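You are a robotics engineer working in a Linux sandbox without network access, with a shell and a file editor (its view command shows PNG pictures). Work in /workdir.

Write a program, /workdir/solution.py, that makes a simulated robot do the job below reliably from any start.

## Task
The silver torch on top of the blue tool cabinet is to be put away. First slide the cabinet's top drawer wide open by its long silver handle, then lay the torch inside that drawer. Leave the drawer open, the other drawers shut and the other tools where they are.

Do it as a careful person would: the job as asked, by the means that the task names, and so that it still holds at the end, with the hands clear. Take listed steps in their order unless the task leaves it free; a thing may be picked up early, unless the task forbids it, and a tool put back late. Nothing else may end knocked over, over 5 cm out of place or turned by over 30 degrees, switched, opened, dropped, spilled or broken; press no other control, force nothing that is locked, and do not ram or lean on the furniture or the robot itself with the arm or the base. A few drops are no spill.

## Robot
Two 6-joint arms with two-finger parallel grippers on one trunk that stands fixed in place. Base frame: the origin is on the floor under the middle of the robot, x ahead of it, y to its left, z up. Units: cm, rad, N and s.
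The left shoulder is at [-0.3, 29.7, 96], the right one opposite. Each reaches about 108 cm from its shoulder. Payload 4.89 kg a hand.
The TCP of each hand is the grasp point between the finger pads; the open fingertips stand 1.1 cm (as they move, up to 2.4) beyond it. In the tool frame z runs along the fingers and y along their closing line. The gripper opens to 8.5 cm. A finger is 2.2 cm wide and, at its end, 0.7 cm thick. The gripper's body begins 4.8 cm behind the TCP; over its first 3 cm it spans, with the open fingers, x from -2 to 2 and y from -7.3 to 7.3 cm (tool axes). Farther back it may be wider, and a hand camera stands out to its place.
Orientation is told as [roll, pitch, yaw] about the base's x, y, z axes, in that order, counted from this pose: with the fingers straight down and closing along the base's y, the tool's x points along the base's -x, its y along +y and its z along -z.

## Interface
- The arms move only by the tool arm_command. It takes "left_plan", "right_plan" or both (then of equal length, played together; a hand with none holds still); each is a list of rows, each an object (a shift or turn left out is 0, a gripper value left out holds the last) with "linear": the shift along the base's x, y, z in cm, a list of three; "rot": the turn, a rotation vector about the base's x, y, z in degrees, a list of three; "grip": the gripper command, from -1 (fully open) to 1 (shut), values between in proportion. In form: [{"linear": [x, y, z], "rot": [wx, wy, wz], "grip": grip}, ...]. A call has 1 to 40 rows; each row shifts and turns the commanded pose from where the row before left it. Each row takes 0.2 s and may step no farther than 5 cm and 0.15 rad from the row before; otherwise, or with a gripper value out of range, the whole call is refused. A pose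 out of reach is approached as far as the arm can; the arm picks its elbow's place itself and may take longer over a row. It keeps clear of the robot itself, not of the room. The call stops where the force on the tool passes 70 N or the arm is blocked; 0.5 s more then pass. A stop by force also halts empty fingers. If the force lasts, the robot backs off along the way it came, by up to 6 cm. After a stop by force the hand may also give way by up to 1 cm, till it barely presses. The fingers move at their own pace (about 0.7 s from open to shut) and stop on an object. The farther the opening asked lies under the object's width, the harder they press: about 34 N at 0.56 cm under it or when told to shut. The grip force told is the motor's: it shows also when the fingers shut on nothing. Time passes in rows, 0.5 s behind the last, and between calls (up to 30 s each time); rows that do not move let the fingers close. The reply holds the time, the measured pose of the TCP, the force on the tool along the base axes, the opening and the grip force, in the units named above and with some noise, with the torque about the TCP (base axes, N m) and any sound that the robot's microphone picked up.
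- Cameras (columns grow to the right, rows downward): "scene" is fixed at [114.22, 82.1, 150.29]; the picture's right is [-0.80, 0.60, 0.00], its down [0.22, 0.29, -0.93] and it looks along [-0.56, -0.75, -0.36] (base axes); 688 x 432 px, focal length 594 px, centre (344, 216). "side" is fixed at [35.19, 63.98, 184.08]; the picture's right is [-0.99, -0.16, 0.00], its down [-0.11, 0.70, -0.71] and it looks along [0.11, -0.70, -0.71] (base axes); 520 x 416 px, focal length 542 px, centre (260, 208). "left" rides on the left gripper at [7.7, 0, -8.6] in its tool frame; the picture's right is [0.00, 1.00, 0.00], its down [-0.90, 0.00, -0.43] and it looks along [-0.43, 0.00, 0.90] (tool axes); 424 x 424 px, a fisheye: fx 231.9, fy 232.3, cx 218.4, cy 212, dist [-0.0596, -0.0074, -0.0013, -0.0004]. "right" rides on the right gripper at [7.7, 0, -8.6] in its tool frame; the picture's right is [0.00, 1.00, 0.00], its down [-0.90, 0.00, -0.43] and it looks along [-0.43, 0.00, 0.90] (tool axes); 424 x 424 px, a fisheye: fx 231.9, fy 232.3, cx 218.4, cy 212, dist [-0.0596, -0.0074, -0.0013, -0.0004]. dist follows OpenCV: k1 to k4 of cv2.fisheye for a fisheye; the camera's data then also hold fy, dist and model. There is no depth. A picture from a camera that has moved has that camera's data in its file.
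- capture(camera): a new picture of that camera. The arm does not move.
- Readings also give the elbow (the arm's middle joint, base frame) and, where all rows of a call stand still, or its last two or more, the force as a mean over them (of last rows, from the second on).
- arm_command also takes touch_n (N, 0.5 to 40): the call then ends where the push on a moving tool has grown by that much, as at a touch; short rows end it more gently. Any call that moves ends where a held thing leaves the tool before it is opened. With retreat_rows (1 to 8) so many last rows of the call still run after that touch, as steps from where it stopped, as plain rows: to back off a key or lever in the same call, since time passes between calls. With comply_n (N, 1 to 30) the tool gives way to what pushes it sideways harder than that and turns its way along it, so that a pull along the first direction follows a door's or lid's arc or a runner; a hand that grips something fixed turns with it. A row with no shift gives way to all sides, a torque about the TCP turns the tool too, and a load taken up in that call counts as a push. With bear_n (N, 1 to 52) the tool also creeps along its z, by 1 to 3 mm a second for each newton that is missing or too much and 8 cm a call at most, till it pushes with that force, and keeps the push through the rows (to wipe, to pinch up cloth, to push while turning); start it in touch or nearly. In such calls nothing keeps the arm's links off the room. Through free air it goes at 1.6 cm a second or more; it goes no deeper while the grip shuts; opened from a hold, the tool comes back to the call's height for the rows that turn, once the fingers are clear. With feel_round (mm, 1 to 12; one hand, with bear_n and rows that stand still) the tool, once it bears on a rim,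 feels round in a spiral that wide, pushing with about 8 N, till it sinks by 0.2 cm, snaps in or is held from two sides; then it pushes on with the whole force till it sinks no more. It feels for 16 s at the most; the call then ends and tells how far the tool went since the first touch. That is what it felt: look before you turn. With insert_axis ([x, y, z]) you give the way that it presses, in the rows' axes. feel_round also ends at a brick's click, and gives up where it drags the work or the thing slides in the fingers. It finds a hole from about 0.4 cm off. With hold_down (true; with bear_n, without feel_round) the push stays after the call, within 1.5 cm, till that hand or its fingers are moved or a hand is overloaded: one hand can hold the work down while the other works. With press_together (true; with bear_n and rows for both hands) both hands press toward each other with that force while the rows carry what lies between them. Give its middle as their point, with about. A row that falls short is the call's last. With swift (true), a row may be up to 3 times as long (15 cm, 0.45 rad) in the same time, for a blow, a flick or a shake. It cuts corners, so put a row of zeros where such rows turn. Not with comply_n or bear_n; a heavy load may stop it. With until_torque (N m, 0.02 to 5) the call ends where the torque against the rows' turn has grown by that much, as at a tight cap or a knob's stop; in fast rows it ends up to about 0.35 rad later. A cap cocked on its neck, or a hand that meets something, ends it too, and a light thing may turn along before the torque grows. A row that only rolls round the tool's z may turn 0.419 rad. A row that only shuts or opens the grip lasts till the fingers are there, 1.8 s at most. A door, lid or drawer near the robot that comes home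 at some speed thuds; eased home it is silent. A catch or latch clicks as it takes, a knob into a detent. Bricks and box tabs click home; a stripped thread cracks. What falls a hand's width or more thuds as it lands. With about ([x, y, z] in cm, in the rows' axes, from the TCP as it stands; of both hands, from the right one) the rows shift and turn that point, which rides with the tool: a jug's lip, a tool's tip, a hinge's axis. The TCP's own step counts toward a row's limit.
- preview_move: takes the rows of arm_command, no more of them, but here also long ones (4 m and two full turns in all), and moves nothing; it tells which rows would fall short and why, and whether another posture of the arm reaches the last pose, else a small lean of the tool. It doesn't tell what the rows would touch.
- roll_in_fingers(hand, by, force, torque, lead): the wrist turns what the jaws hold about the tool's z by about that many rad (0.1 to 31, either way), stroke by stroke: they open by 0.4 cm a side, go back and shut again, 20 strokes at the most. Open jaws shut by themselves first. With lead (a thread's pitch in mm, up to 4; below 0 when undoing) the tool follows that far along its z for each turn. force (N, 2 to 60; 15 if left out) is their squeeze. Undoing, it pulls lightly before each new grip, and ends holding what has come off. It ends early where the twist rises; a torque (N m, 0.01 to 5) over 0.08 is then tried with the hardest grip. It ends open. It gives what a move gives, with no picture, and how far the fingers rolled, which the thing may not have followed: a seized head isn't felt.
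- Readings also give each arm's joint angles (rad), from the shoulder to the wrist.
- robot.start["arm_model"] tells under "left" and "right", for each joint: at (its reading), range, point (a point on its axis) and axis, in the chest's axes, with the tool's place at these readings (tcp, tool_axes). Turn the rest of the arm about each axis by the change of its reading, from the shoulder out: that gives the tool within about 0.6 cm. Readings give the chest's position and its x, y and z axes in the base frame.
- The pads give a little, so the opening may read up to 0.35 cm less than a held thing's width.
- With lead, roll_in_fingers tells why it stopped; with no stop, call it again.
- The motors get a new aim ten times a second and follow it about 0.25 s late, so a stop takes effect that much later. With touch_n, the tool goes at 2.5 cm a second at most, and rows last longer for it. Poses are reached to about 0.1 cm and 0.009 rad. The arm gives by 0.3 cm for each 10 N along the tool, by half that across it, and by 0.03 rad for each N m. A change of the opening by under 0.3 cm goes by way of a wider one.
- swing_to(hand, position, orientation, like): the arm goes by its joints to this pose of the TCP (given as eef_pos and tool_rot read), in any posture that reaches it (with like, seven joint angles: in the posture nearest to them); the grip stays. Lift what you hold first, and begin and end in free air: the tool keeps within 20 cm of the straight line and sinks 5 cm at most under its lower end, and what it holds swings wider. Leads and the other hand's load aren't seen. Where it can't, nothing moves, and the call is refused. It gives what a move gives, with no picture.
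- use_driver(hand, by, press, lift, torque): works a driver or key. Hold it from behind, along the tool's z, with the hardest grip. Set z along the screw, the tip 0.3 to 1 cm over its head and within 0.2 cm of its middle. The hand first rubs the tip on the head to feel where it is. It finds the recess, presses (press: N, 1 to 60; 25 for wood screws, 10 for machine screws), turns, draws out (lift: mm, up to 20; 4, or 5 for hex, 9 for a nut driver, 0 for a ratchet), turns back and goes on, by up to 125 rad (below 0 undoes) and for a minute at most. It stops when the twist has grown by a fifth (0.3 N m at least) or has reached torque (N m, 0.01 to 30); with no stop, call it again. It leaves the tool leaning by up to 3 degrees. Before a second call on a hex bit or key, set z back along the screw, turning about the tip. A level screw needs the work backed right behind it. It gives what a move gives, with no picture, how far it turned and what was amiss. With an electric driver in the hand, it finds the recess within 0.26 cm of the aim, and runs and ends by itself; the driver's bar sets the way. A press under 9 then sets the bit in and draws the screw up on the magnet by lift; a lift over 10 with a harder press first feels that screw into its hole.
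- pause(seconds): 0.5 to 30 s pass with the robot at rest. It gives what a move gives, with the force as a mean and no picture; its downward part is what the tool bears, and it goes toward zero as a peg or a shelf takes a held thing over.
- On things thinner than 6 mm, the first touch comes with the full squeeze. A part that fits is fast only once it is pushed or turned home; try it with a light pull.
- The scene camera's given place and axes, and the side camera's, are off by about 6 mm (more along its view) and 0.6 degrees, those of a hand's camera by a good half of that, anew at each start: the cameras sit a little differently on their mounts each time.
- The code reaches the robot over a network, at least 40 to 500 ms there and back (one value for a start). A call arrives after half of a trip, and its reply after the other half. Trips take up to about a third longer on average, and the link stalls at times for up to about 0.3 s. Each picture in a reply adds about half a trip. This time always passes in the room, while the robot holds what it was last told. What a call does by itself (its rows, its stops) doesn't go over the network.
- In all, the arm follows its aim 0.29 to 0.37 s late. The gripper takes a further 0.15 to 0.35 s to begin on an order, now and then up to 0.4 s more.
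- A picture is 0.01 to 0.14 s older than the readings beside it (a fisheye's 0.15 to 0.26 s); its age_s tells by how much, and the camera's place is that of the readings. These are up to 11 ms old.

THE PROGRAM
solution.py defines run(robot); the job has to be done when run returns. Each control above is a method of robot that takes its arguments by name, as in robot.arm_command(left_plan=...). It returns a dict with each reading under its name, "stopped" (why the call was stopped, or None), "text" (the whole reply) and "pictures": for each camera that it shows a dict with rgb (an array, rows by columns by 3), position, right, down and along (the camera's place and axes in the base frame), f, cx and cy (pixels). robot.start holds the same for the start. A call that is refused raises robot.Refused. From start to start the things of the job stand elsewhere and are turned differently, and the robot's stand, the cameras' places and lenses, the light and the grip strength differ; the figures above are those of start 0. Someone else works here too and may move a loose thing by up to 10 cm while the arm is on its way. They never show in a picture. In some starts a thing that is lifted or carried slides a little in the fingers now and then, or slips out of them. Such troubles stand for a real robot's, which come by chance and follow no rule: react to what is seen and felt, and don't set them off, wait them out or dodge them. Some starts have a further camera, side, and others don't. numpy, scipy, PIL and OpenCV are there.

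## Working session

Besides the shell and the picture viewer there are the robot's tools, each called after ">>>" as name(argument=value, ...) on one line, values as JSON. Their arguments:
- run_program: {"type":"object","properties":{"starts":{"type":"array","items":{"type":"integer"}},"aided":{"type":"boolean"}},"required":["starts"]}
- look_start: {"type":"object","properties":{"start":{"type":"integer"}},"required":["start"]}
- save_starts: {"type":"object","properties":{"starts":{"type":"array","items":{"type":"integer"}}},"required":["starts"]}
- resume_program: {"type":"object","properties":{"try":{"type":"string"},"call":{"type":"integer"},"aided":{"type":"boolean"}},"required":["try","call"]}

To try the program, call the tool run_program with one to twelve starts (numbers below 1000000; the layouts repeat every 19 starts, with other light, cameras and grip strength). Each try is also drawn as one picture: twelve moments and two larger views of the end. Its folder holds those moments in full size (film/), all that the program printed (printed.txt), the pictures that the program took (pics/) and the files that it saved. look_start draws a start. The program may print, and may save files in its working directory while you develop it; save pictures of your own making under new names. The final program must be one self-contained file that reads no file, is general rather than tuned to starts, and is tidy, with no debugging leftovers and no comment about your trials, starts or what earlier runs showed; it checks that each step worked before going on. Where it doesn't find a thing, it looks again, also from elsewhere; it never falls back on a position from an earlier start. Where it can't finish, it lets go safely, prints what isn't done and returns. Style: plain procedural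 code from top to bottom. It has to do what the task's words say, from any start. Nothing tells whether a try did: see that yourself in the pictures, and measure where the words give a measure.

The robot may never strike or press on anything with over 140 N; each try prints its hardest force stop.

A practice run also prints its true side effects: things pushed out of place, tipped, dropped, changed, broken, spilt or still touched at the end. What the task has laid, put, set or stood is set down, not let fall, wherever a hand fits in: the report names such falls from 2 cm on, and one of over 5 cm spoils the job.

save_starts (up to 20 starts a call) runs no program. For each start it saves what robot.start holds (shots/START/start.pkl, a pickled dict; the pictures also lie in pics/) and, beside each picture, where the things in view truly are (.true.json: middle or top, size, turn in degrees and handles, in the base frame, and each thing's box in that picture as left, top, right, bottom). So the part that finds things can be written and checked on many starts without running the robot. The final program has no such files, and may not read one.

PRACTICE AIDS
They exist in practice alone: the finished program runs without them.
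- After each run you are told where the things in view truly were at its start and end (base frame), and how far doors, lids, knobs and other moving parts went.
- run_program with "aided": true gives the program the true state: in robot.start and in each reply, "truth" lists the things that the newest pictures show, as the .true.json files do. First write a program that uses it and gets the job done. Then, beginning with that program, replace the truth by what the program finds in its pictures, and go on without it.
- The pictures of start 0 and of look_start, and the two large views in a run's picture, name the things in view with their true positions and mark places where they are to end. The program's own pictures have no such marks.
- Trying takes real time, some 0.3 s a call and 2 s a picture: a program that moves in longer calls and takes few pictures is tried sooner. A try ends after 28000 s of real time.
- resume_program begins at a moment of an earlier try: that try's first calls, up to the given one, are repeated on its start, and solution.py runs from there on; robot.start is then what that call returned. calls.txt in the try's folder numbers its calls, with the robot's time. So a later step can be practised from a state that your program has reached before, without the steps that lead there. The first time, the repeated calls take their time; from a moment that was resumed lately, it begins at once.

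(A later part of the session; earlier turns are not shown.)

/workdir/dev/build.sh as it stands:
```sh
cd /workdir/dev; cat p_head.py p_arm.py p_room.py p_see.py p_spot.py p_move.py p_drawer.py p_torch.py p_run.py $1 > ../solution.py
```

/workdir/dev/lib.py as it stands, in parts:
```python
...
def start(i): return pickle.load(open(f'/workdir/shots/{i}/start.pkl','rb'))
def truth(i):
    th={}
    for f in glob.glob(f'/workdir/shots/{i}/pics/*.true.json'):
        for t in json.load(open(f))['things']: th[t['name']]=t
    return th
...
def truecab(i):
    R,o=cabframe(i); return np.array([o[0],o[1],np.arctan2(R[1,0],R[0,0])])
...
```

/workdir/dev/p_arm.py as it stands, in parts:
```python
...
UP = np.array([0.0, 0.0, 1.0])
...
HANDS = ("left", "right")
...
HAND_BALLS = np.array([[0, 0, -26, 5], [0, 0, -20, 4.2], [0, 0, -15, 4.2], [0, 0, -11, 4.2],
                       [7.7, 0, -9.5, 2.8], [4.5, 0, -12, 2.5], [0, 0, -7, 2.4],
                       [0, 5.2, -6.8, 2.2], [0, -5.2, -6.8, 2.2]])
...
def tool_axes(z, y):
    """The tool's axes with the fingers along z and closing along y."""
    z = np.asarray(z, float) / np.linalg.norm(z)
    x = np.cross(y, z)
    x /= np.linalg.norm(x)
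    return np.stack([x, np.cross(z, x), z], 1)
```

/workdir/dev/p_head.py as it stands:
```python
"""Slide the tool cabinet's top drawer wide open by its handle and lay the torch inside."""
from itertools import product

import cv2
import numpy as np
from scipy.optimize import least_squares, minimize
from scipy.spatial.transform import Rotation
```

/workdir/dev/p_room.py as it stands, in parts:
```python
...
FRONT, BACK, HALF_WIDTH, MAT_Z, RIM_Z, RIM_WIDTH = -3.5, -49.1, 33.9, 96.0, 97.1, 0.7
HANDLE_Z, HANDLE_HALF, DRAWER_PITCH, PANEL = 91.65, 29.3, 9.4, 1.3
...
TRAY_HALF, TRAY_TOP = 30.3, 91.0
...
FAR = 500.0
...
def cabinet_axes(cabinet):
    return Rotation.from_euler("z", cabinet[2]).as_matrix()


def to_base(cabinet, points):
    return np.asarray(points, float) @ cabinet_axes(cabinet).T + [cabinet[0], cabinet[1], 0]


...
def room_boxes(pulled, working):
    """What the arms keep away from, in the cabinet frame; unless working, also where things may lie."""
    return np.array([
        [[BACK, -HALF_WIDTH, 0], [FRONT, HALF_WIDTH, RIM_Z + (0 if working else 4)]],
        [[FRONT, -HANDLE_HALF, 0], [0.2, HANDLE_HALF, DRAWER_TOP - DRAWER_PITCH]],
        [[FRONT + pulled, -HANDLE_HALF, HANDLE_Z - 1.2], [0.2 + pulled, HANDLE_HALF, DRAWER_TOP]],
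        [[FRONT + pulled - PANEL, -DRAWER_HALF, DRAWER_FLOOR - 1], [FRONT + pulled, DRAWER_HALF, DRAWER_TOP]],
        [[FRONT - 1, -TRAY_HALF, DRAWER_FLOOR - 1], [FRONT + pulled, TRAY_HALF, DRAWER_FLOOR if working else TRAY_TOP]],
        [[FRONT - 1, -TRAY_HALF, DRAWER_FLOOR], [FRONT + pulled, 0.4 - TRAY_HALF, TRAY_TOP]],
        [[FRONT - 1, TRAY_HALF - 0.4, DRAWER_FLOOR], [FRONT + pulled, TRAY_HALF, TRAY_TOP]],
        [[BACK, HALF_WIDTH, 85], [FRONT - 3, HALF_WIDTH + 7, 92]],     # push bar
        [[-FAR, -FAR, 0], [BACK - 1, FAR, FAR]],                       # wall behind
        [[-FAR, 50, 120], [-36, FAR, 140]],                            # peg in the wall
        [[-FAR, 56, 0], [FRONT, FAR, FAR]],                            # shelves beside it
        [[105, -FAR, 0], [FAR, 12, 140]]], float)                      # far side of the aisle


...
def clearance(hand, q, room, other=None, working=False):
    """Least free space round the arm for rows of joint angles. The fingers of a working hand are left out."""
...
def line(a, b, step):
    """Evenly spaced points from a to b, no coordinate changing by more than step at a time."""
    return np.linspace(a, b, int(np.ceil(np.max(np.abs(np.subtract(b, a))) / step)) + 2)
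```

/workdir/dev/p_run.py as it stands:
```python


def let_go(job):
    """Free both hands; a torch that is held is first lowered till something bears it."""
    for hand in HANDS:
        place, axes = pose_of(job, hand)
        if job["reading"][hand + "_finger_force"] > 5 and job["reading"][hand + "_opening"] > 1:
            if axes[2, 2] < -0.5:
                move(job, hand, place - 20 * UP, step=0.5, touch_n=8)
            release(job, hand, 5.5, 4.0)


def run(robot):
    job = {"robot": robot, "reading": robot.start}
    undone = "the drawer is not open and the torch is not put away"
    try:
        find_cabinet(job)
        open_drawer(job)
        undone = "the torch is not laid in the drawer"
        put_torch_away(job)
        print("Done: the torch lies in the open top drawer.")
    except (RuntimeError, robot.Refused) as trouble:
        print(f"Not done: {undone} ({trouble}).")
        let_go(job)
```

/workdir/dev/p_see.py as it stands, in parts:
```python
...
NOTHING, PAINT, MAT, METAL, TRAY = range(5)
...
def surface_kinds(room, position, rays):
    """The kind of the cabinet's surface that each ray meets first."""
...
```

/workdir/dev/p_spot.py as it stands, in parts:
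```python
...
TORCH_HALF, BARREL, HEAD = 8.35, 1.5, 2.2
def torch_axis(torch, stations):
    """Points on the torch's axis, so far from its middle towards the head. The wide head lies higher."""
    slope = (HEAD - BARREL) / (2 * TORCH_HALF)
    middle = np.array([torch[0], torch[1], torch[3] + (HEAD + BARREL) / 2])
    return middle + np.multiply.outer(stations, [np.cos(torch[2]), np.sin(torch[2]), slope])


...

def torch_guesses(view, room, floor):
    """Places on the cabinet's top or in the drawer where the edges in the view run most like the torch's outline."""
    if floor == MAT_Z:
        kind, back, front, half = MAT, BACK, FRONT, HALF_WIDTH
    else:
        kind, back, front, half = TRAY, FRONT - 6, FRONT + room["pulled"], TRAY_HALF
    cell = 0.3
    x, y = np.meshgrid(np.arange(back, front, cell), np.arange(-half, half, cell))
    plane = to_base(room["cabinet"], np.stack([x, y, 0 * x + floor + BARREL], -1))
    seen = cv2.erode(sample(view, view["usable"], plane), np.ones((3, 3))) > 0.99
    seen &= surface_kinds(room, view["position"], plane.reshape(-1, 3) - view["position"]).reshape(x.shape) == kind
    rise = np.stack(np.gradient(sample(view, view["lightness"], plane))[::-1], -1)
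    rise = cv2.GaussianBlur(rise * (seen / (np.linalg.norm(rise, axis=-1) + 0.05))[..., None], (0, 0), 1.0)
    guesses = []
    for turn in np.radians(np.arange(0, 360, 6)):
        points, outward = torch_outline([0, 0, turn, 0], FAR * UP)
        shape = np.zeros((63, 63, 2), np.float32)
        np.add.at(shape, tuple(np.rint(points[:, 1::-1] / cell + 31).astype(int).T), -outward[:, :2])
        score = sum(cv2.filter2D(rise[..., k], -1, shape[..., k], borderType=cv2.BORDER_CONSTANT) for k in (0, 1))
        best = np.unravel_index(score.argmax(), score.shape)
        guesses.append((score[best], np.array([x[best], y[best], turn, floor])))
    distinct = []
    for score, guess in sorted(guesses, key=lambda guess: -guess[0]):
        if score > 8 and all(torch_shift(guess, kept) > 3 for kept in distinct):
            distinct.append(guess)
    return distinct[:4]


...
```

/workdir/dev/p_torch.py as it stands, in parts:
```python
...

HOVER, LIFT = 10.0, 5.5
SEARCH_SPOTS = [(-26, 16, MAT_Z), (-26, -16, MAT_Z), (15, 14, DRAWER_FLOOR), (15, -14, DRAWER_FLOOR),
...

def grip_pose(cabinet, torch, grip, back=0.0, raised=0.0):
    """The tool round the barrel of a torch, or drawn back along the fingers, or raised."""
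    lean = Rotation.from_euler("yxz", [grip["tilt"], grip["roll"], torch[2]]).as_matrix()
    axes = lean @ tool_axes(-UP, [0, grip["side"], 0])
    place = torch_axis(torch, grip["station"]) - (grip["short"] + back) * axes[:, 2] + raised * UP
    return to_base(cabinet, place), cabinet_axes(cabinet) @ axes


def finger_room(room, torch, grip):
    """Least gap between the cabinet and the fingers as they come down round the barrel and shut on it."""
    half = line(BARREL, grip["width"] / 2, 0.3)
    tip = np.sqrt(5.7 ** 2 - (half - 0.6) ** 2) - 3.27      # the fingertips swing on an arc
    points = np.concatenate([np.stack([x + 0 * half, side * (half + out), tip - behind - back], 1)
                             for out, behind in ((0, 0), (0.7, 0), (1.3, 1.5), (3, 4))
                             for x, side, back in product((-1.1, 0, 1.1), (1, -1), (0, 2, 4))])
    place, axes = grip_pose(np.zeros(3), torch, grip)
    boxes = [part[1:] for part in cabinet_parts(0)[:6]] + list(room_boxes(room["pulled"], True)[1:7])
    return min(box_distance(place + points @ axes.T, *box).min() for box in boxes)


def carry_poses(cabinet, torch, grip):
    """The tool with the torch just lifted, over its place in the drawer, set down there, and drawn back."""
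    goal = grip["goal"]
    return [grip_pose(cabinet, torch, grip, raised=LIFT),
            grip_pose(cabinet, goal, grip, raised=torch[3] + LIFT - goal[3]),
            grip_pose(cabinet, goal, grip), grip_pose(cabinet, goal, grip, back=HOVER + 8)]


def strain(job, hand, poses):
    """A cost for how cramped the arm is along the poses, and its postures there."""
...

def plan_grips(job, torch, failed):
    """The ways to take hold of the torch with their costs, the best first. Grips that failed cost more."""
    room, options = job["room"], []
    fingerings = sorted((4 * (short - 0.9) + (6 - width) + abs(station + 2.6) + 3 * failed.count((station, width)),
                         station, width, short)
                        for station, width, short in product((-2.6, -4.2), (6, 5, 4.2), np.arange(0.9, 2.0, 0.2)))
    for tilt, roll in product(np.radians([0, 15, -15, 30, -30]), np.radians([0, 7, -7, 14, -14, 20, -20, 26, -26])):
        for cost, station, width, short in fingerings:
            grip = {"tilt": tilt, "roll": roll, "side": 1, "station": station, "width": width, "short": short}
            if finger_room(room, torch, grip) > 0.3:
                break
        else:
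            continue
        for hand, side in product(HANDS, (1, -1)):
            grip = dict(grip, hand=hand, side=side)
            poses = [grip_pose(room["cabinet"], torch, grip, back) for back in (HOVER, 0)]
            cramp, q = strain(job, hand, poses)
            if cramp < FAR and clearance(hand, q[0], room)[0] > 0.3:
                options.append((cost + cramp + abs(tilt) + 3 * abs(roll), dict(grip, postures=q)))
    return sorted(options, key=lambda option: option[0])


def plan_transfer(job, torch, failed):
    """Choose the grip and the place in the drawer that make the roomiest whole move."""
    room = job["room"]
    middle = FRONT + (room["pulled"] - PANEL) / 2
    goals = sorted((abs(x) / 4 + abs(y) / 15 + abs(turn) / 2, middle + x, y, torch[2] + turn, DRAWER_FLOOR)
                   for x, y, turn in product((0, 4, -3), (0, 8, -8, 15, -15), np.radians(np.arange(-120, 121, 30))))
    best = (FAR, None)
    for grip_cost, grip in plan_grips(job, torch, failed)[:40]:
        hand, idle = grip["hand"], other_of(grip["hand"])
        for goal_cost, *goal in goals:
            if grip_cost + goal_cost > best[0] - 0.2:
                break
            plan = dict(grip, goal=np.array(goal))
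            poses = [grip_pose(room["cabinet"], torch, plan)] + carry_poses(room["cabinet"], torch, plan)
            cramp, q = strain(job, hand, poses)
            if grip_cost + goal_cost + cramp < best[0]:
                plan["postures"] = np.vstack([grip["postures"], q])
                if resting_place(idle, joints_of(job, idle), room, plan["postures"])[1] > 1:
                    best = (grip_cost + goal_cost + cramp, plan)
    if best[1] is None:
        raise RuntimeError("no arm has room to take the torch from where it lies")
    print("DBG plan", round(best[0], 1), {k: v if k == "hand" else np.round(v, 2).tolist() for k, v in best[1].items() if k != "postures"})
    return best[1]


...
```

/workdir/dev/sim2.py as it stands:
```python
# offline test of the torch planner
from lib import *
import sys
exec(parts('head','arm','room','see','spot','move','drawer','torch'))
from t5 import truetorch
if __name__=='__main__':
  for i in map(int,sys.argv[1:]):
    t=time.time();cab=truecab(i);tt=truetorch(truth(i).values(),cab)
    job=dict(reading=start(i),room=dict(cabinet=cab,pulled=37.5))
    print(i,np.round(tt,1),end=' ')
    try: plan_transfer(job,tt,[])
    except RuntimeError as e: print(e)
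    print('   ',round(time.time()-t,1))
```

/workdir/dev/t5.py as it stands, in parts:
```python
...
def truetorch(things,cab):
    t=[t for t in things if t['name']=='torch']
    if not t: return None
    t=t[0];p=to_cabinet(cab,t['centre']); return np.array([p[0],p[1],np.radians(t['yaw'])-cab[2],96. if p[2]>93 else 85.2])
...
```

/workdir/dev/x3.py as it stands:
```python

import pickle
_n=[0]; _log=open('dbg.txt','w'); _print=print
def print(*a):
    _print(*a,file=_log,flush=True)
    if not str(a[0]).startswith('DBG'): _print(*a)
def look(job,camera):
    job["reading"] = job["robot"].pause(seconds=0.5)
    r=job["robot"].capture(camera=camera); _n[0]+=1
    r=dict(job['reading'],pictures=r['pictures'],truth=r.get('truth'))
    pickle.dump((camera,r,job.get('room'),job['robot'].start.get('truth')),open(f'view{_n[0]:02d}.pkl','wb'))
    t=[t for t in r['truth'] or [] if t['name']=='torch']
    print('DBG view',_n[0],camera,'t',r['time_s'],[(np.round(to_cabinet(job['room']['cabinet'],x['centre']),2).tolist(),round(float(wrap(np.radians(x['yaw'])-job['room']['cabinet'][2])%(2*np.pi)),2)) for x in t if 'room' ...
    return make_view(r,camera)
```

View /workdir/dev/z.png

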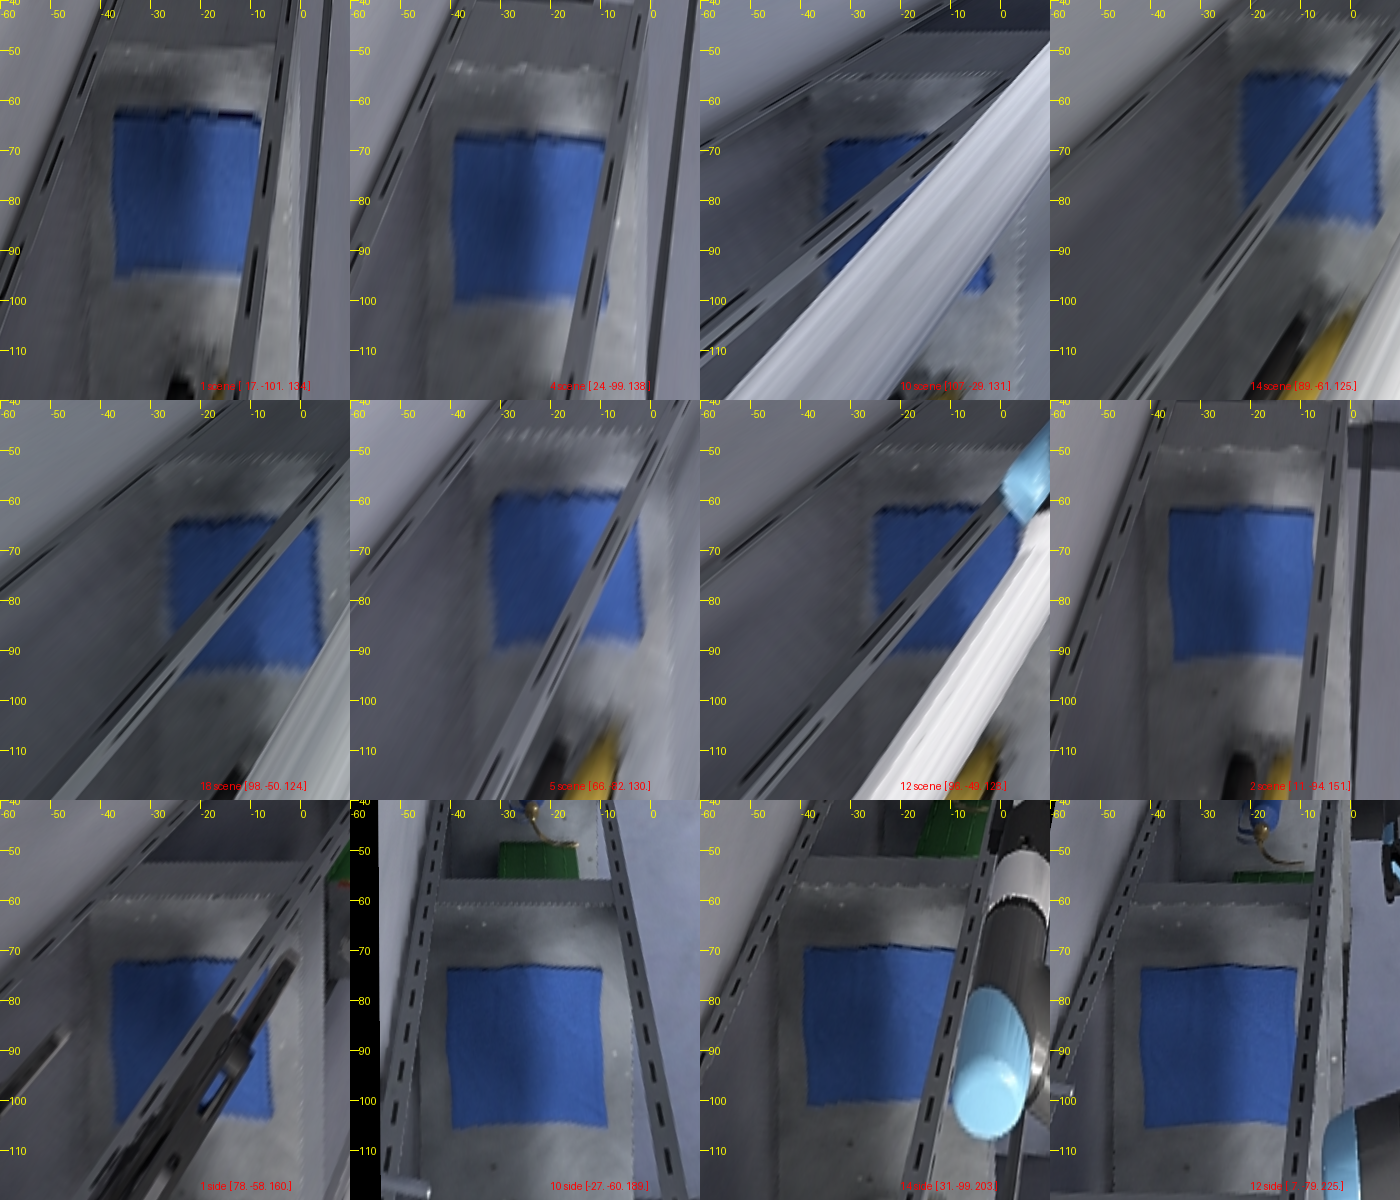

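```bash
cd /workdir/dev; sed -i 's/\[\[-FAR, 56, 0\], \[FRONT, FAR, FAR\]\],   /[[-FAR, 63.5, 0], [FRONT, FAR, FAR]], /' p_room.py; grep -n "shelves" p_room.py; sed -i 's/np.arange(0.9, 2.0, 0.2)/np.arange(0.95, 2.0, 0.15)/' p_torch.py; python3 sim2.py $(seq 0 18) | paste - -
```

```text
46:        [[-FAR, 63.5, 0], [FRONT, FAR, FAR]],                          # shelves beside it
0 [-18.5  17.8  -2.8  96. ] DBG plan 0.2 {'tilt': 0.0, 'roll': 0.0, 'side': 1, 'station': -2.6, 'width': 6, 'short': 0.95, 'hand': 'right', 'goal': [14.6, 0.0, -2.76, 85.2]}	    5.7
1 [-31.6  23.1  -5.1  96. ] DBG plan 0.8 {'tilt': 0.0, 'roll': 0.0, 'side': -1, 'station': -2.6, 'width': 6, 'short': 0.95, 'hand': 'right', 'goal': [14.6, 0.0, -5.1, 85.2]}	    6.6
2 [-41.   18.2  -3.9  96. ] DBG plan 3.3 {'tilt': -0.26, 'roll': 0.12, 'side': 1, 'station': -2.6, 'width': 6, 'short': 1.55, 'hand': 'right', 'goal': [14.6, 0.0, -3.89, 85.2]}	    5.3
3 [-23.4  18.7  -4.5  96. ] DBG plan 0.2 {'tilt': 0.0, 'roll': 0.0, 'side': 1, 'station': -2.6, 'width': 6, 'short': 0.95, 'hand': 'right', 'goal': [14.6, 0.0, -4.54, 85.2]}	    5.1
4 [-37.   24.3  -1.8  96. ] DBG plan 9.4 {'tilt': 0.0, 'roll': -0.35, 'side': 1, 'station': -2.6, 'width': 6, 'short': 1.85, 'hand': 'right', 'goal': [14.6, 0.0, -1.78, 85.2]}	    7.7
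5 [-24.2  23.5  -4.9  96. ] DBG plan 5.3 {'tilt': 0.0, 'roll': 0.0, 'side': -1, 'station': -2.6, 'width': 6, 'short': 0.95, 'hand': 'right', 'goal': [14.6, 0.0, -5.92, 85.2]}	    8.8
6 [-25.9  15.3  -3.1  96. ] DBG plan 0.2 {'tilt': 0.0, 'roll': 0.0, 'side': 1, 'station': -2.6, 'width': 6, 'short': 0.95, 'hand': 'right', 'goal': [14.6, 0.0, -3.14, 85.2]}	    5.9
7 [-20.7  19.9  -4.7  96. ] DBG plan 0.2 {'tilt': 0.0, 'roll': 0.0, 'side': 1, 'station': -2.6, 'width': 6, 'short': 0.95, 'hand': 'right', 'goal': [14.6, 0.0, -4.71, 85.2]}	    5.7
8 [-30.6  19.6  -3.2  96. ] DBG plan 1.7 {'tilt': -0.26, 'roll': 0.0, 'side': 1, 'station': -2.6, 'width': 6, 'short': 1.25, 'hand': 'right', 'goal': [14.6, 0.0, -3.16, 85.2]}	    5.4
9 [-20.   21.8  -5.5  96. ] DBG plan 0.2 {'tilt': 0.0, 'roll': 0.0, 'side': -1, 'station': -2.6, 'width': 6, 'short': 0.95, 'hand': 'right', 'goal': [14.6, 0.0, -5.46, 85.2]}	    5.6
10 [-34.4  27.   -3.2  96. ] DBG plan 3.2 {'tilt': -0.26, 'roll': 0.0, 'side': 1, 'station': -2.6, 'width': 6, 'short': 1.25, 'hand': 'left', 'goal': [14.6, 15.0, -2.16, 85.2]}	    9.0
11 [-38.9  19.9  -4.3  96. ] DBG plan 1.5 {'tilt': 0.0, 'roll': 0.0, 'side': 1, 'station': -2.6, 'width': 6, 'short': 0.95, 'hand': 'right', 'goal': [14.6, 0.0, -4.35, 85.2]}	    4.6
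12 [-18.   21.2  -4.   96. ] DBG plan 2.5 {'tilt': -0.52, 'roll': 0.0, 'side': 1, 'station': -2.6, 'width': 6, 'short': 1.4, 'hand': 'right', 'goal': [14.6, 0.0, -4.01, 85.2]}	    7.2
13 [-29.5  17.3   0.3  96. ] DBG plan 2.5 {'tilt': 0.52, 'roll': 0.0, 'side': 1, 'station': -2.6, 'width': 6, 'short': 1.4, 'hand': 'right', 'goal': [14.6, 0.0, 0.35, 85.2]}	    7.1
14 [-21.7  22.9  -5.6  96. ] DBG plan 0.7 {'tilt': 0.0, 'roll': 0.0, 'side': 1, 'station': -2.6, 'width': 6, 'short': 0.95, 'hand': 'left', 'goal': [14.6, 8.0, -5.57, 85.2]}	    6.6
15 [-36.9  26.3  -0.6  96. ] DBG plan 5.7 {'tilt': 0.52, 'roll': 0.0, 'side': 1, 'station': -2.6, 'width': 6, 'short': 1.4, 'hand': 'right', 'goal': [14.6, 0.0, -0.1, 85.2]}	    7.1
16 [-33.1  19.5  -1.2  96. ] DBG plan 4.3 {'tilt': 0.26, 'roll': 0.0, 'side': 1, 'station': -2.6, 'width': 6, 'short': 1.25, 'hand': 'right', 'goal': [14.6, 0.0, -0.72, 85.2]}	    6.9
17 [-35.1  20.1   0.1  96. ] DBG plan 6.5 {'tilt': 0.52, 'roll': 0.24, 'side': 1, 'station': -2.6, 'width': 6, 'short': 2.0, 'hand': 'left', 'goal': [14.6, 0.0, -0.44, 85.2]}	    5.8
18 [-32.2  14.9  -0.6  96. ] DBG plan 2.5 {'tilt': 0.26, 'roll': 0.0, 'side': 1, 'station': -2.6, 'width': 6, 'short': 1.25, 'hand': 'left', 'goal': [14.6, 8.0, -0.03, 85.2]}	    6.2
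```

```bash
cd /workdir/dev; python3 - <<'EOF'
s=open('p_torch.py').read()
a=s.index('def grip_pose'); b=s.index('def carry_poses')
s=s[:a]+'''def grip_pose(cabinet, torch, grip, back=0.0, raised=0.0):
    """The tool round the barrel of a torch, or drawn back along the fingers, or raised."""
    lean = Rotation.from_euler("yxz", [grip["tilt"], grip["roll"], torch[2] + grip["skew"]]).as_matrix()
    axes = lean @ tool_axes(-UP, [0, grip["side"], 0])
    place = torch_axis(torch, grip["station"]) - (grip["short"] + back) * axes[:, 2] + raised * UP
    return to_base(cabinet, place), cabinet_axes(cabinet) @ axes


def grip_short(room, torch, grip):
    """How far short of the barrel's axis the TCP must stay for the shutting fingers to clear floor and rim."""
    half = line(BARREL, grip["width"] / 2, 0.3)
    tip = np.sqrt(5.7 ** 2 - (half - 0.6) ** 2) - 3.27      # the fingertips swing on an arc
    points = np.concatenate([np.stack([x + 0 * half, side * (half + out), tip - behind], 1)
                             for out, behind in ((0, 0), (0.7, 0), (1.3, 1.5), (3, 4))
                             for x, side in product((-1.1, 1.1), (1, -1))])
    place, axes = grip_pose(np.zeros(3), torch, dict(grip, short=1.0))
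    x, y, z = (place + points @ axes.T).T
    back, front, side = floor_bounds(room, torch[3])
    inside = (x > back + 0.3) & (x < front - 0.3) & (np.abs(y) < side - 0.3)
    return 1.0 + (np.where(inside, torch[3], RIM_Z) + 0.3 - z).max() / -axes[2, 2]


'''+s[b:]
a=s.index('def plan_grips'); b=s.index('def plan_transfer')
s=s[:a]+'''def plan_grips(job, torch, failed):
    """The ways to take hold of the torch with their costs, the best first. Grips that failed cost more.

    The fingers may tilt along the torch, roll round it, or come down askew and turn it as they shut.
    """
    room, options = job["room"], []
    for tilt, roll, skew in product(np.radians(np.arange(-45, 46, 15)), np.radians(np.arange(-21, 22, 7)),
                                    np.radians([0, 25, -25])):
        fingerings = []
        for station, width in product((-2.6, -4.2), (8,) if skew else (6, 5, 4.2)):
            grip = {"tilt": tilt, "roll": roll, "skew": skew, "side": 1, "station": station, "width": width}
            grip["short"] = grip_short(room, torch, grip)
            cost = 4 * grip["short"] + max(6 - width, 0) - station + 3 * failed.count((station, width))
            if grip["short"] < 2.0:
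                fingerings.append((cost + abs(tilt) + 3 * abs(roll) + 10 * abs(skew), grip))
        if not fingerings:
            continue
        cost, grip = min(fingerings, key=lambda fingering: fingering[0])
        for hand, side in product(HANDS, (1, -1)):
            grip = dict(grip, hand=hand, side=side)
            hover, (place, axes) = (grip_pose(room["cabinet"], torch, grip, back) for back in (HOVER, 0))
            if (place[2] + HAND_BALLS[:, :3] @ axes[2] - HAND_BALLS[:, 3]).min() > torch[3] + TALLEST:
                cramp, q = strain(job, hand, [hover, (place, axes)])
                if cramp < FAR and clearance(hand, q[0], room)[0] > 0.3:
                    options.append((cost + cramp, dict(grip, postures=q)))
    return sorted(options, key=lambda option: option[0])


'''+s[b:]
s=s.replace("HOVER, LIFT = 10.0, 5.5","HOVER, LIFT, TALLEST = 10.0, 5.5, 4.8")
open('p_torch.py','w').write(s)
s=open('p_spot.py').read()
a=s.index('def torch_guesses'); b=s.index('    cell = 0.3')
s=s[:a]+'''def floor_bounds(room, floor):
    """The back, the front and the half width of the cabinet's top or of the drawer's open floor."""
    if floor == MAT_Z:
        return BACK + RIM_WIDTH, FRONT - RIM_WIDTH, HALF_WIDTH - RIM_WIDTH
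    return FRONT, FRONT + room["pulled"] - PANEL, TRAY_HALF - 0.4


def torch_guesses(view, room, floor):
    """Places on the cabinet's top or in the drawer where the edges in the view run most like the torch's outline."""
    back, front, half = floor_bounds(room, floor)
'''+s[b:]
s=s.replace("np.arange(back, front, cell), np.arange(-half, half, cell)","np.arange(back - 3, front + 3, cell), np.arange(-half - 1, half + 1, cell)")
s=s.replace('''    seen &= surface_kinds(room, view["position"], plane.reshape(-1, 3) - view["position"]).reshape(x.shape) == kind
''','''    kinds = surface_kinds(room, view["position"], plane.reshape(-1, 3) - view["position"]).reshape(x.shape)
    seen &= kinds == (MAT if floor == MAT_Z else TRAY)
''')
open('p_spot.py','w').write(s)
EOF
cat > sim3.py <<'EOF'
from sim2 import *
import sim2,io,contextlib
rng=np.random.default_rng(int(sys.argv[1]))
for i in map(int,sys.argv[3:]):
    cab=truecab(i);t0=truetorch(truth(i).values(),cab);job=dict(reading=start(i),room=dict(cabinet=cab,pulled=37.5));out=[];n=0;t=time.time()
    while n<int(sys.argv[2]):
        a=rng.uniform(0,6.28);d=rng.uniform(6,10);tt=t0+[d*np.cos(a),d*np.sin(a),rng.uniform(-.5,.5),0]
        e=torch_axis(tt,[-8.35,8.35])
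        if np.abs(e[:,1]).max()>31 or e[:,0].min()<-46 or e[:,0].max()>-6.5: continue
        n+=1
        try:
            with contextlib.redirect_stdout(io.StringIO()): p=plan_transfer(job,tt,[])
            out.append('s' if p['skew'] else '.')
        except RuntimeError: out.append(f'[{tt[0]:.0f},{tt[1]:.0f},{np.degrees(tt[2]+cab[2])%180:.0f}]')
    print(i,''.join(out),round((time.time()-t)/n,1),flush=True)
EOF
python3 sim2.py $(seq 0 18) | paste - -; (OMP_NUM_THREADS=1 python3 sim3.py 0 12 $(seq 0 9) & OMP_NUM_THREADS=1 python3 sim3.py 0 12 $(seq 10 18); wait)
```

```text
0 [-18.5  17.8  -2.8  96. ] DBG plan 6.3 {'tilt': 0.0, 'roll': 0.0, 'skew': 0.0, 'side': 1, 'station': -2.6, 'width': 6, 'short': 0.92, 'hand': 'right', 'goal': [14.6, 0.0, -2.76, 85.2]}	    1.9
1 [-31.6  23.1  -5.1  96. ] DBG plan 6.9 {'tilt': 0.0, 'roll': 0.0, 'skew': 0.0, 'side': -1, 'station': -2.6, 'width': 6, 'short': 0.92, 'hand': 'right', 'goal': [14.6, 0.0, -5.1, 85.2]}	    1.9
2 [-41.   18.2  -3.9  96. ] DBG plan 9.0 {'tilt': -0.26, 'roll': 0.12, 'skew': 0.0, 'side': 1, 'station': -2.6, 'width': 6, 'short': 1.43, 'hand': 'right', 'goal': [14.6, 0.0, -3.89, 85.2]}	    1.5
3 [-23.4  18.7  -4.5  96. ] DBG plan 6.3 {'tilt': 0.0, 'roll': 0.0, 'skew': 0.0, 'side': 1, 'station': -2.6, 'width': 6, 'short': 0.92, 'hand': 'right', 'goal': [14.6, 0.0, -4.54, 85.2]}	    1.8
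4 [-37.   24.3  -1.8  96. ] DBG plan 15.3 {'tilt': 0.0, 'roll': -0.37, 'skew': 0.0, 'side': 1, 'station': -2.6, 'width': 6, 'short': 1.79, 'hand': 'right', 'goal': [14.6, 0.0, -1.78, 85.2]}	    4.6
5 [-24.2  23.5  -4.9  96. ] DBG plan 11.2 {'tilt': 0.0, 'roll': 0.24, 'skew': 0.0, 'side': 1, 'station': -2.6, 'width': 6, 'short': 1.44, 'hand': 'right', 'goal': [14.6, 0.0, -4.35, 85.2]}	    4.7
6 [-25.9  15.3  -3.1  96. ] DBG plan 6.3 {'tilt': 0.0, 'roll': 0.0, 'skew': 0.0, 'side': 1, 'station': -2.6, 'width': 6, 'short': 0.92, 'hand': 'right', 'goal': [14.6, 0.0, -3.14, 85.2]}	    1.9
7 [-20.7  19.9  -4.7  96. ] DBG plan 6.3 {'tilt': 0.0, 'roll': 0.0, 'skew': 0.0, 'side': 1, 'station': -2.6, 'width': 6, 'short': 0.92, 'hand': 'right', 'goal': [14.6, 0.0, -4.71, 85.2]}	    2.1
8 [-30.6  19.6  -3.2  96. ] DBG plan 7.6 {'tilt': -0.26, 'roll': 0.0, 'skew': 0.0, 'side': 1, 'station': -2.6, 'width': 6, 'short': 1.16, 'hand': 'right', 'goal': [14.6, 0.0, -3.16, 85.2]}	    1.6
9 [-20.   21.8  -5.5  96. ] DBG plan 6.3 {'tilt': 0.0, 'roll': 0.0, 'skew': 0.0, 'side': -1, 'station': -2.6, 'width': 6, 'short': 0.92, 'hand': 'right', 'goal': [14.6, 0.0, -5.46, 85.2]}	    2.1
10 [-34.4  27.   -3.2  96. ] DBG plan 9.0 {'tilt': -0.26, 'roll': 0.0, 'skew': 0.0, 'side': 1, 'station': -2.6, 'width': 6, 'short': 1.16, 'hand': 'left', 'goal': [14.6, 15.0, -2.16, 85.2]}	    4.4
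11 [-38.9  19.9  -4.3  96. ] DBG plan 7.6 {'tilt': 0.0, 'roll': 0.0, 'skew': 0.0, 'side': 1, 'station': -2.6, 'width': 6, 'short': 0.92, 'hand': 'right', 'goal': [14.6, 0.0, -4.35, 85.2]}	    1.7
12 [-18.   21.2  -4.   96. ] DBG plan 8.4 {'tilt': -0.52, 'roll': 0.0, 'skew': 0.0, 'side': -1, 'station': -2.6, 'width': 6, 'short': 1.33, 'hand': 'right', 'goal': [14.6, 0.0, -4.01, 85.2]}	    3.8
13 [-29.5  17.3   0.3  96. ] DBG plan 8.4 {'tilt': 0.52, 'roll': 0.0, 'skew': 0.0, 'side': 1, 'station': -2.6, 'width': 6, 'short': 1.33, 'hand': 'right', 'goal': [14.6, 0.0, 0.35, 85.2]}	    2.7
14 [-21.7  22.9  -5.6  96. ] DBG plan 6.8 {'tilt': 0.0, 'roll': 0.0, 'skew': 0.0, 'side': 1, 'station': -2.6, 'width': 6, 'short': 0.92, 'hand': 'left', 'goal': [14.6, 8.0, -5.57, 85.2]}	    2.5
15 [-36.9  26.3  -0.6  96. ] DBG plan 9.6 {'tilt': 0.79, 'roll': 0.0, 'skew': 0.0, 'side': 1, 'station': -2.6, 'width': 6, 'short': 1.42, 'hand': 'right', 'goal': [14.6, 0.0, 0.42, 85.2]}	    2.7
16 [-33.1  19.5  -1.2  96. ] DBG plan 10.1 {'tilt': 0.26, 'roll': 0.0, 'skew': 0.0, 'side': 1, 'station': -2.6, 'width': 6, 'short': 1.16, 'hand': 'right', 'goal': [14.6, 0.0, -0.72, 85.2]}	    2.6
17 [-35.1  20.1   0.1  96. ] DBG plan 12.5 {'tilt': 0.52, 'roll': 0.24, 'skew': 0.0, 'side': 1, 'station': -2.6, 'width': 6, 'short': 1.96, 'hand': 'left', 'goal': [14.6, 0.0, -0.44, 85.2]}	    1.7
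18 [-32.2  14.9  -0.6  96. ] DBG plan 8.3 {'tilt': 0.26, 'roll': 0.0, 'skew': 0.0, 'side': 1, 'station': -2.6, 'width': 6, 'short': 1.16, 'hand': 'left', 'goal': [14.6, 8.0, -0.03, 85.2]}	    2.3
0 ............ 2.5
1 ............ 2.5
10 ............ 6.5
2 ............ 2.4
11 ............ 2.4
3 ............ 2.5
12 ............ 4.2
4 .........s.. 4.1
13 ............ 2.2
5 ............ 3.5
14 ............ 2.4
6 ............ 1.7
15 ............ 1.8
7 ............ 1.6
16 ............ 1.8
8 ............ 1.9
17 ........ss.. 1.9
9 ............ 2.1
18 ............ 2.7
```

```bash
cd /workdir/dev; sh build.sh x3.py; python3 -c "import ast;ast.parse(open('../solution.py').read())"; wc -l ../solution.py
```

```text
1025 ../solution.py
```

>>> run_program(starts=[0,4,10,17], aided=true)

```text
start 0: the program ran to its end; ended at 285 s after 138 calls; force stops 0; side effects: none; picture: runs/008_start0/film.png
truly, at the start (base frame, cm): top tool cabinet drawer middle [82.1, -18.4, 87.2], slid to 0.0 (shut 0.0, open 37.5); torch middle [71.1, -32.6, 98.2], turned -23.0 degrees
truly, at the end (base frame, cm): top tool cabinet drawer middle [57.0, 6.6, 87.2], slid to 35.44 (shut 0.0, open 37.5); torch middle [61.4, 2.4, 87.4], turned -22.0 degrees; top tool cabinet drawer inside top [63.4, 0.3, 85.2], turned -135.0 degrees; spanner middle [94.1, -9.2, 96.4], turned -35.0 degrees
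truly, parts that move: top tool cabinet drawer slides from 0 (shut) to 375 (open) mm: 0 at the start, 0 to 375 on the way, 354.4 at the end; second tool cabinet drawer slides from 0 (shut) to 375 (open) mm: 0 at the start, 0 to 0 on the way, 0 at the end; third tool cabinet drawer slides from 0 (shut) to 375 (open) mm: 0 at the start, 0 to 0 on the way, 0 at the end; fourth tool cabinet drawer slides from 0 (shut) to 375 (open) mm: 0 at the start, 0 to 0 on the way, 0 at the end
Done: the torch lies in the open top drawer.

start 4: the program ran to its end; ended at 184 s after 72 calls; force stops 0; side effects: none; picture: runs/008_start4/film.png
truly, at the start (base frame, cm): top tool cabinet drawer middle [85.7, -14.9, 87.2], slid to 0.0 (shut 0.0, open 37.5); torch middle [83.1, -46.7, 98.2], turned 33.0 degrees; penetrating oil can middle [29.1, -63.3, 145.3], turned -121.0 degrees
truly, at the end (base frame, cm): top tool cabinet drawer middle [59.1, 11.6, 87.2], slid to 37.5 (shut 0.0, open 37.5); torch middle [63.8, 7.1, 87.4], turned 35.0 degrees; top tool cabinet drawer inside top [65.5, 5.3, 85.2], turned -135.0 degrees
truly, parts that move: top tool cabinet drawer slides from 0 (shut) to 375 (open) mm: 0 at the start, 0 to 375 on the way, 375 at the end; second tool cabinet drawer slides from 0 (shut) to 375 (open) mm: 0 at the start, 0 to 0 on the way, 0 at the end; third tool cabinet drawer slides from 0 (shut) to 375 (open) mm: 0 at the start, 0 to 0 on the way, 0 at the end; fourth tool cabinet drawer slides from 0 (shut) to 375 (open) mm: 0 at the start, 0 to 0 on the way, 0 at the end; vice screw bar turns from 0 (shut) to 200 (open) degrees: -0 at the start, -0 to -0 on the way, -0 at the end
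Done: the torch lies in the open top drawer.

start 10: the program ran to its end; ended at 176 s after 87 calls; force stops 0; side effects: none; picture: runs/008_start10/film.png
truly, at the start (base frame, cm): top tool cabinet drawer middle [71.1, 55.0, 87.2], slid to 0.0 (shut 0.0, open 37.5); torch middle [89.2, 28.0, 98.2], turned -4.0 degrees; penetrating oil can middle [65.3, -19.2, 145.3], turned -76.0 degrees
truly, at the end (base frame, cm): top tool cabinet drawer middle [33.6, 55.0, 87.2], slid to 37.5 (shut 0.0, open 37.5); torch middle [40.4, 39.6, 87.4], turned 55.0 degrees; top tool cabinet drawer inside top [42.6, 55.0, 85.2], turned -90.0 degrees
truly, parts that move: top tool cabinet drawer slides from 0 (shut) to 375 (open) mm: 0 at the start, 0 to 375 on the way, 375 at the end; second tool cabinet drawer slides from 0 (shut) to 375 (open) mm: 0 at the start, 0 to 0 on the way, 0 at the end; third tool cabinet drawer slides from 0 (shut) to 375 (open) mm: 0 at the start, 0 to 0 on the way, 0 at the end; fourth tool cabinet drawer slides from 0 (shut) to 375 (open) mm: 0 at the start, 0 to 0 on the way, 0 at the end
Done: the torch lies in the open top drawer.

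start 17: the program ran to its end; ended at 242 s after 105 calls; force stops 0; side effects: none; picture: runs/008_start17/film.png
truly, at the start (base frame, cm): top tool cabinet drawer middle [75.0, 26.1, 87.2], slid to 0.0 (shut 0.0, open 37.5); torch middle [95.1, 44.9, 98.2], turned -85.0 degrees; spanner middle [60.0, 28.0, 96.4], turned 100.0 degrees; duct tape middle [63.0, 47.0, 98.4], turned 90.0 degrees; hex key set middle [77.0, 33.7, 97.4], turned 170.0 degrees
truly, at the end (base frame, cm): top tool cabinet drawer middle [75.0, -11.4, 87.2], slid to 37.5 (shut 0.0, open 37.5); torch middle [74.5, -5.3, 87.4], turned -87.0 degrees; top tool cabinet drawer inside top [75.0, -2.4, 85.2], turned 0.0 degrees; hex key set middle [77.0, 33.7, 97.4], turned 170.0 degrees; spanner middle [60.0, 28.0, 96.4], turned 100.0 degrees; second tool cabinet drawer middle [75.0, 26.1, 77.9], slid to 0.0 (shut 0.0, open 37.5)
truly, parts that move: top tool cabinet drawer slides from 0 (shut) to 375 (open) mm: 0 at the start, 0 to 375 on the way, 375 at the end; second tool cabinet drawer slides from 0 (shut) to 375 (open) mm: 0 at the start, 0 to 0 on the way, 0 at the end; third tool cabinet drawer slides from 0 (shut) to 375 (open) mm: 0 at the start, 0 to 0 on the way, 0 at the end; fourth tool cabinet drawer slides from 0 (shut) to 375 (open) mm: 0 at the start, 0 to 0 on the way, 0 at the end
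Done: the torch lies in the open top drawer.
```

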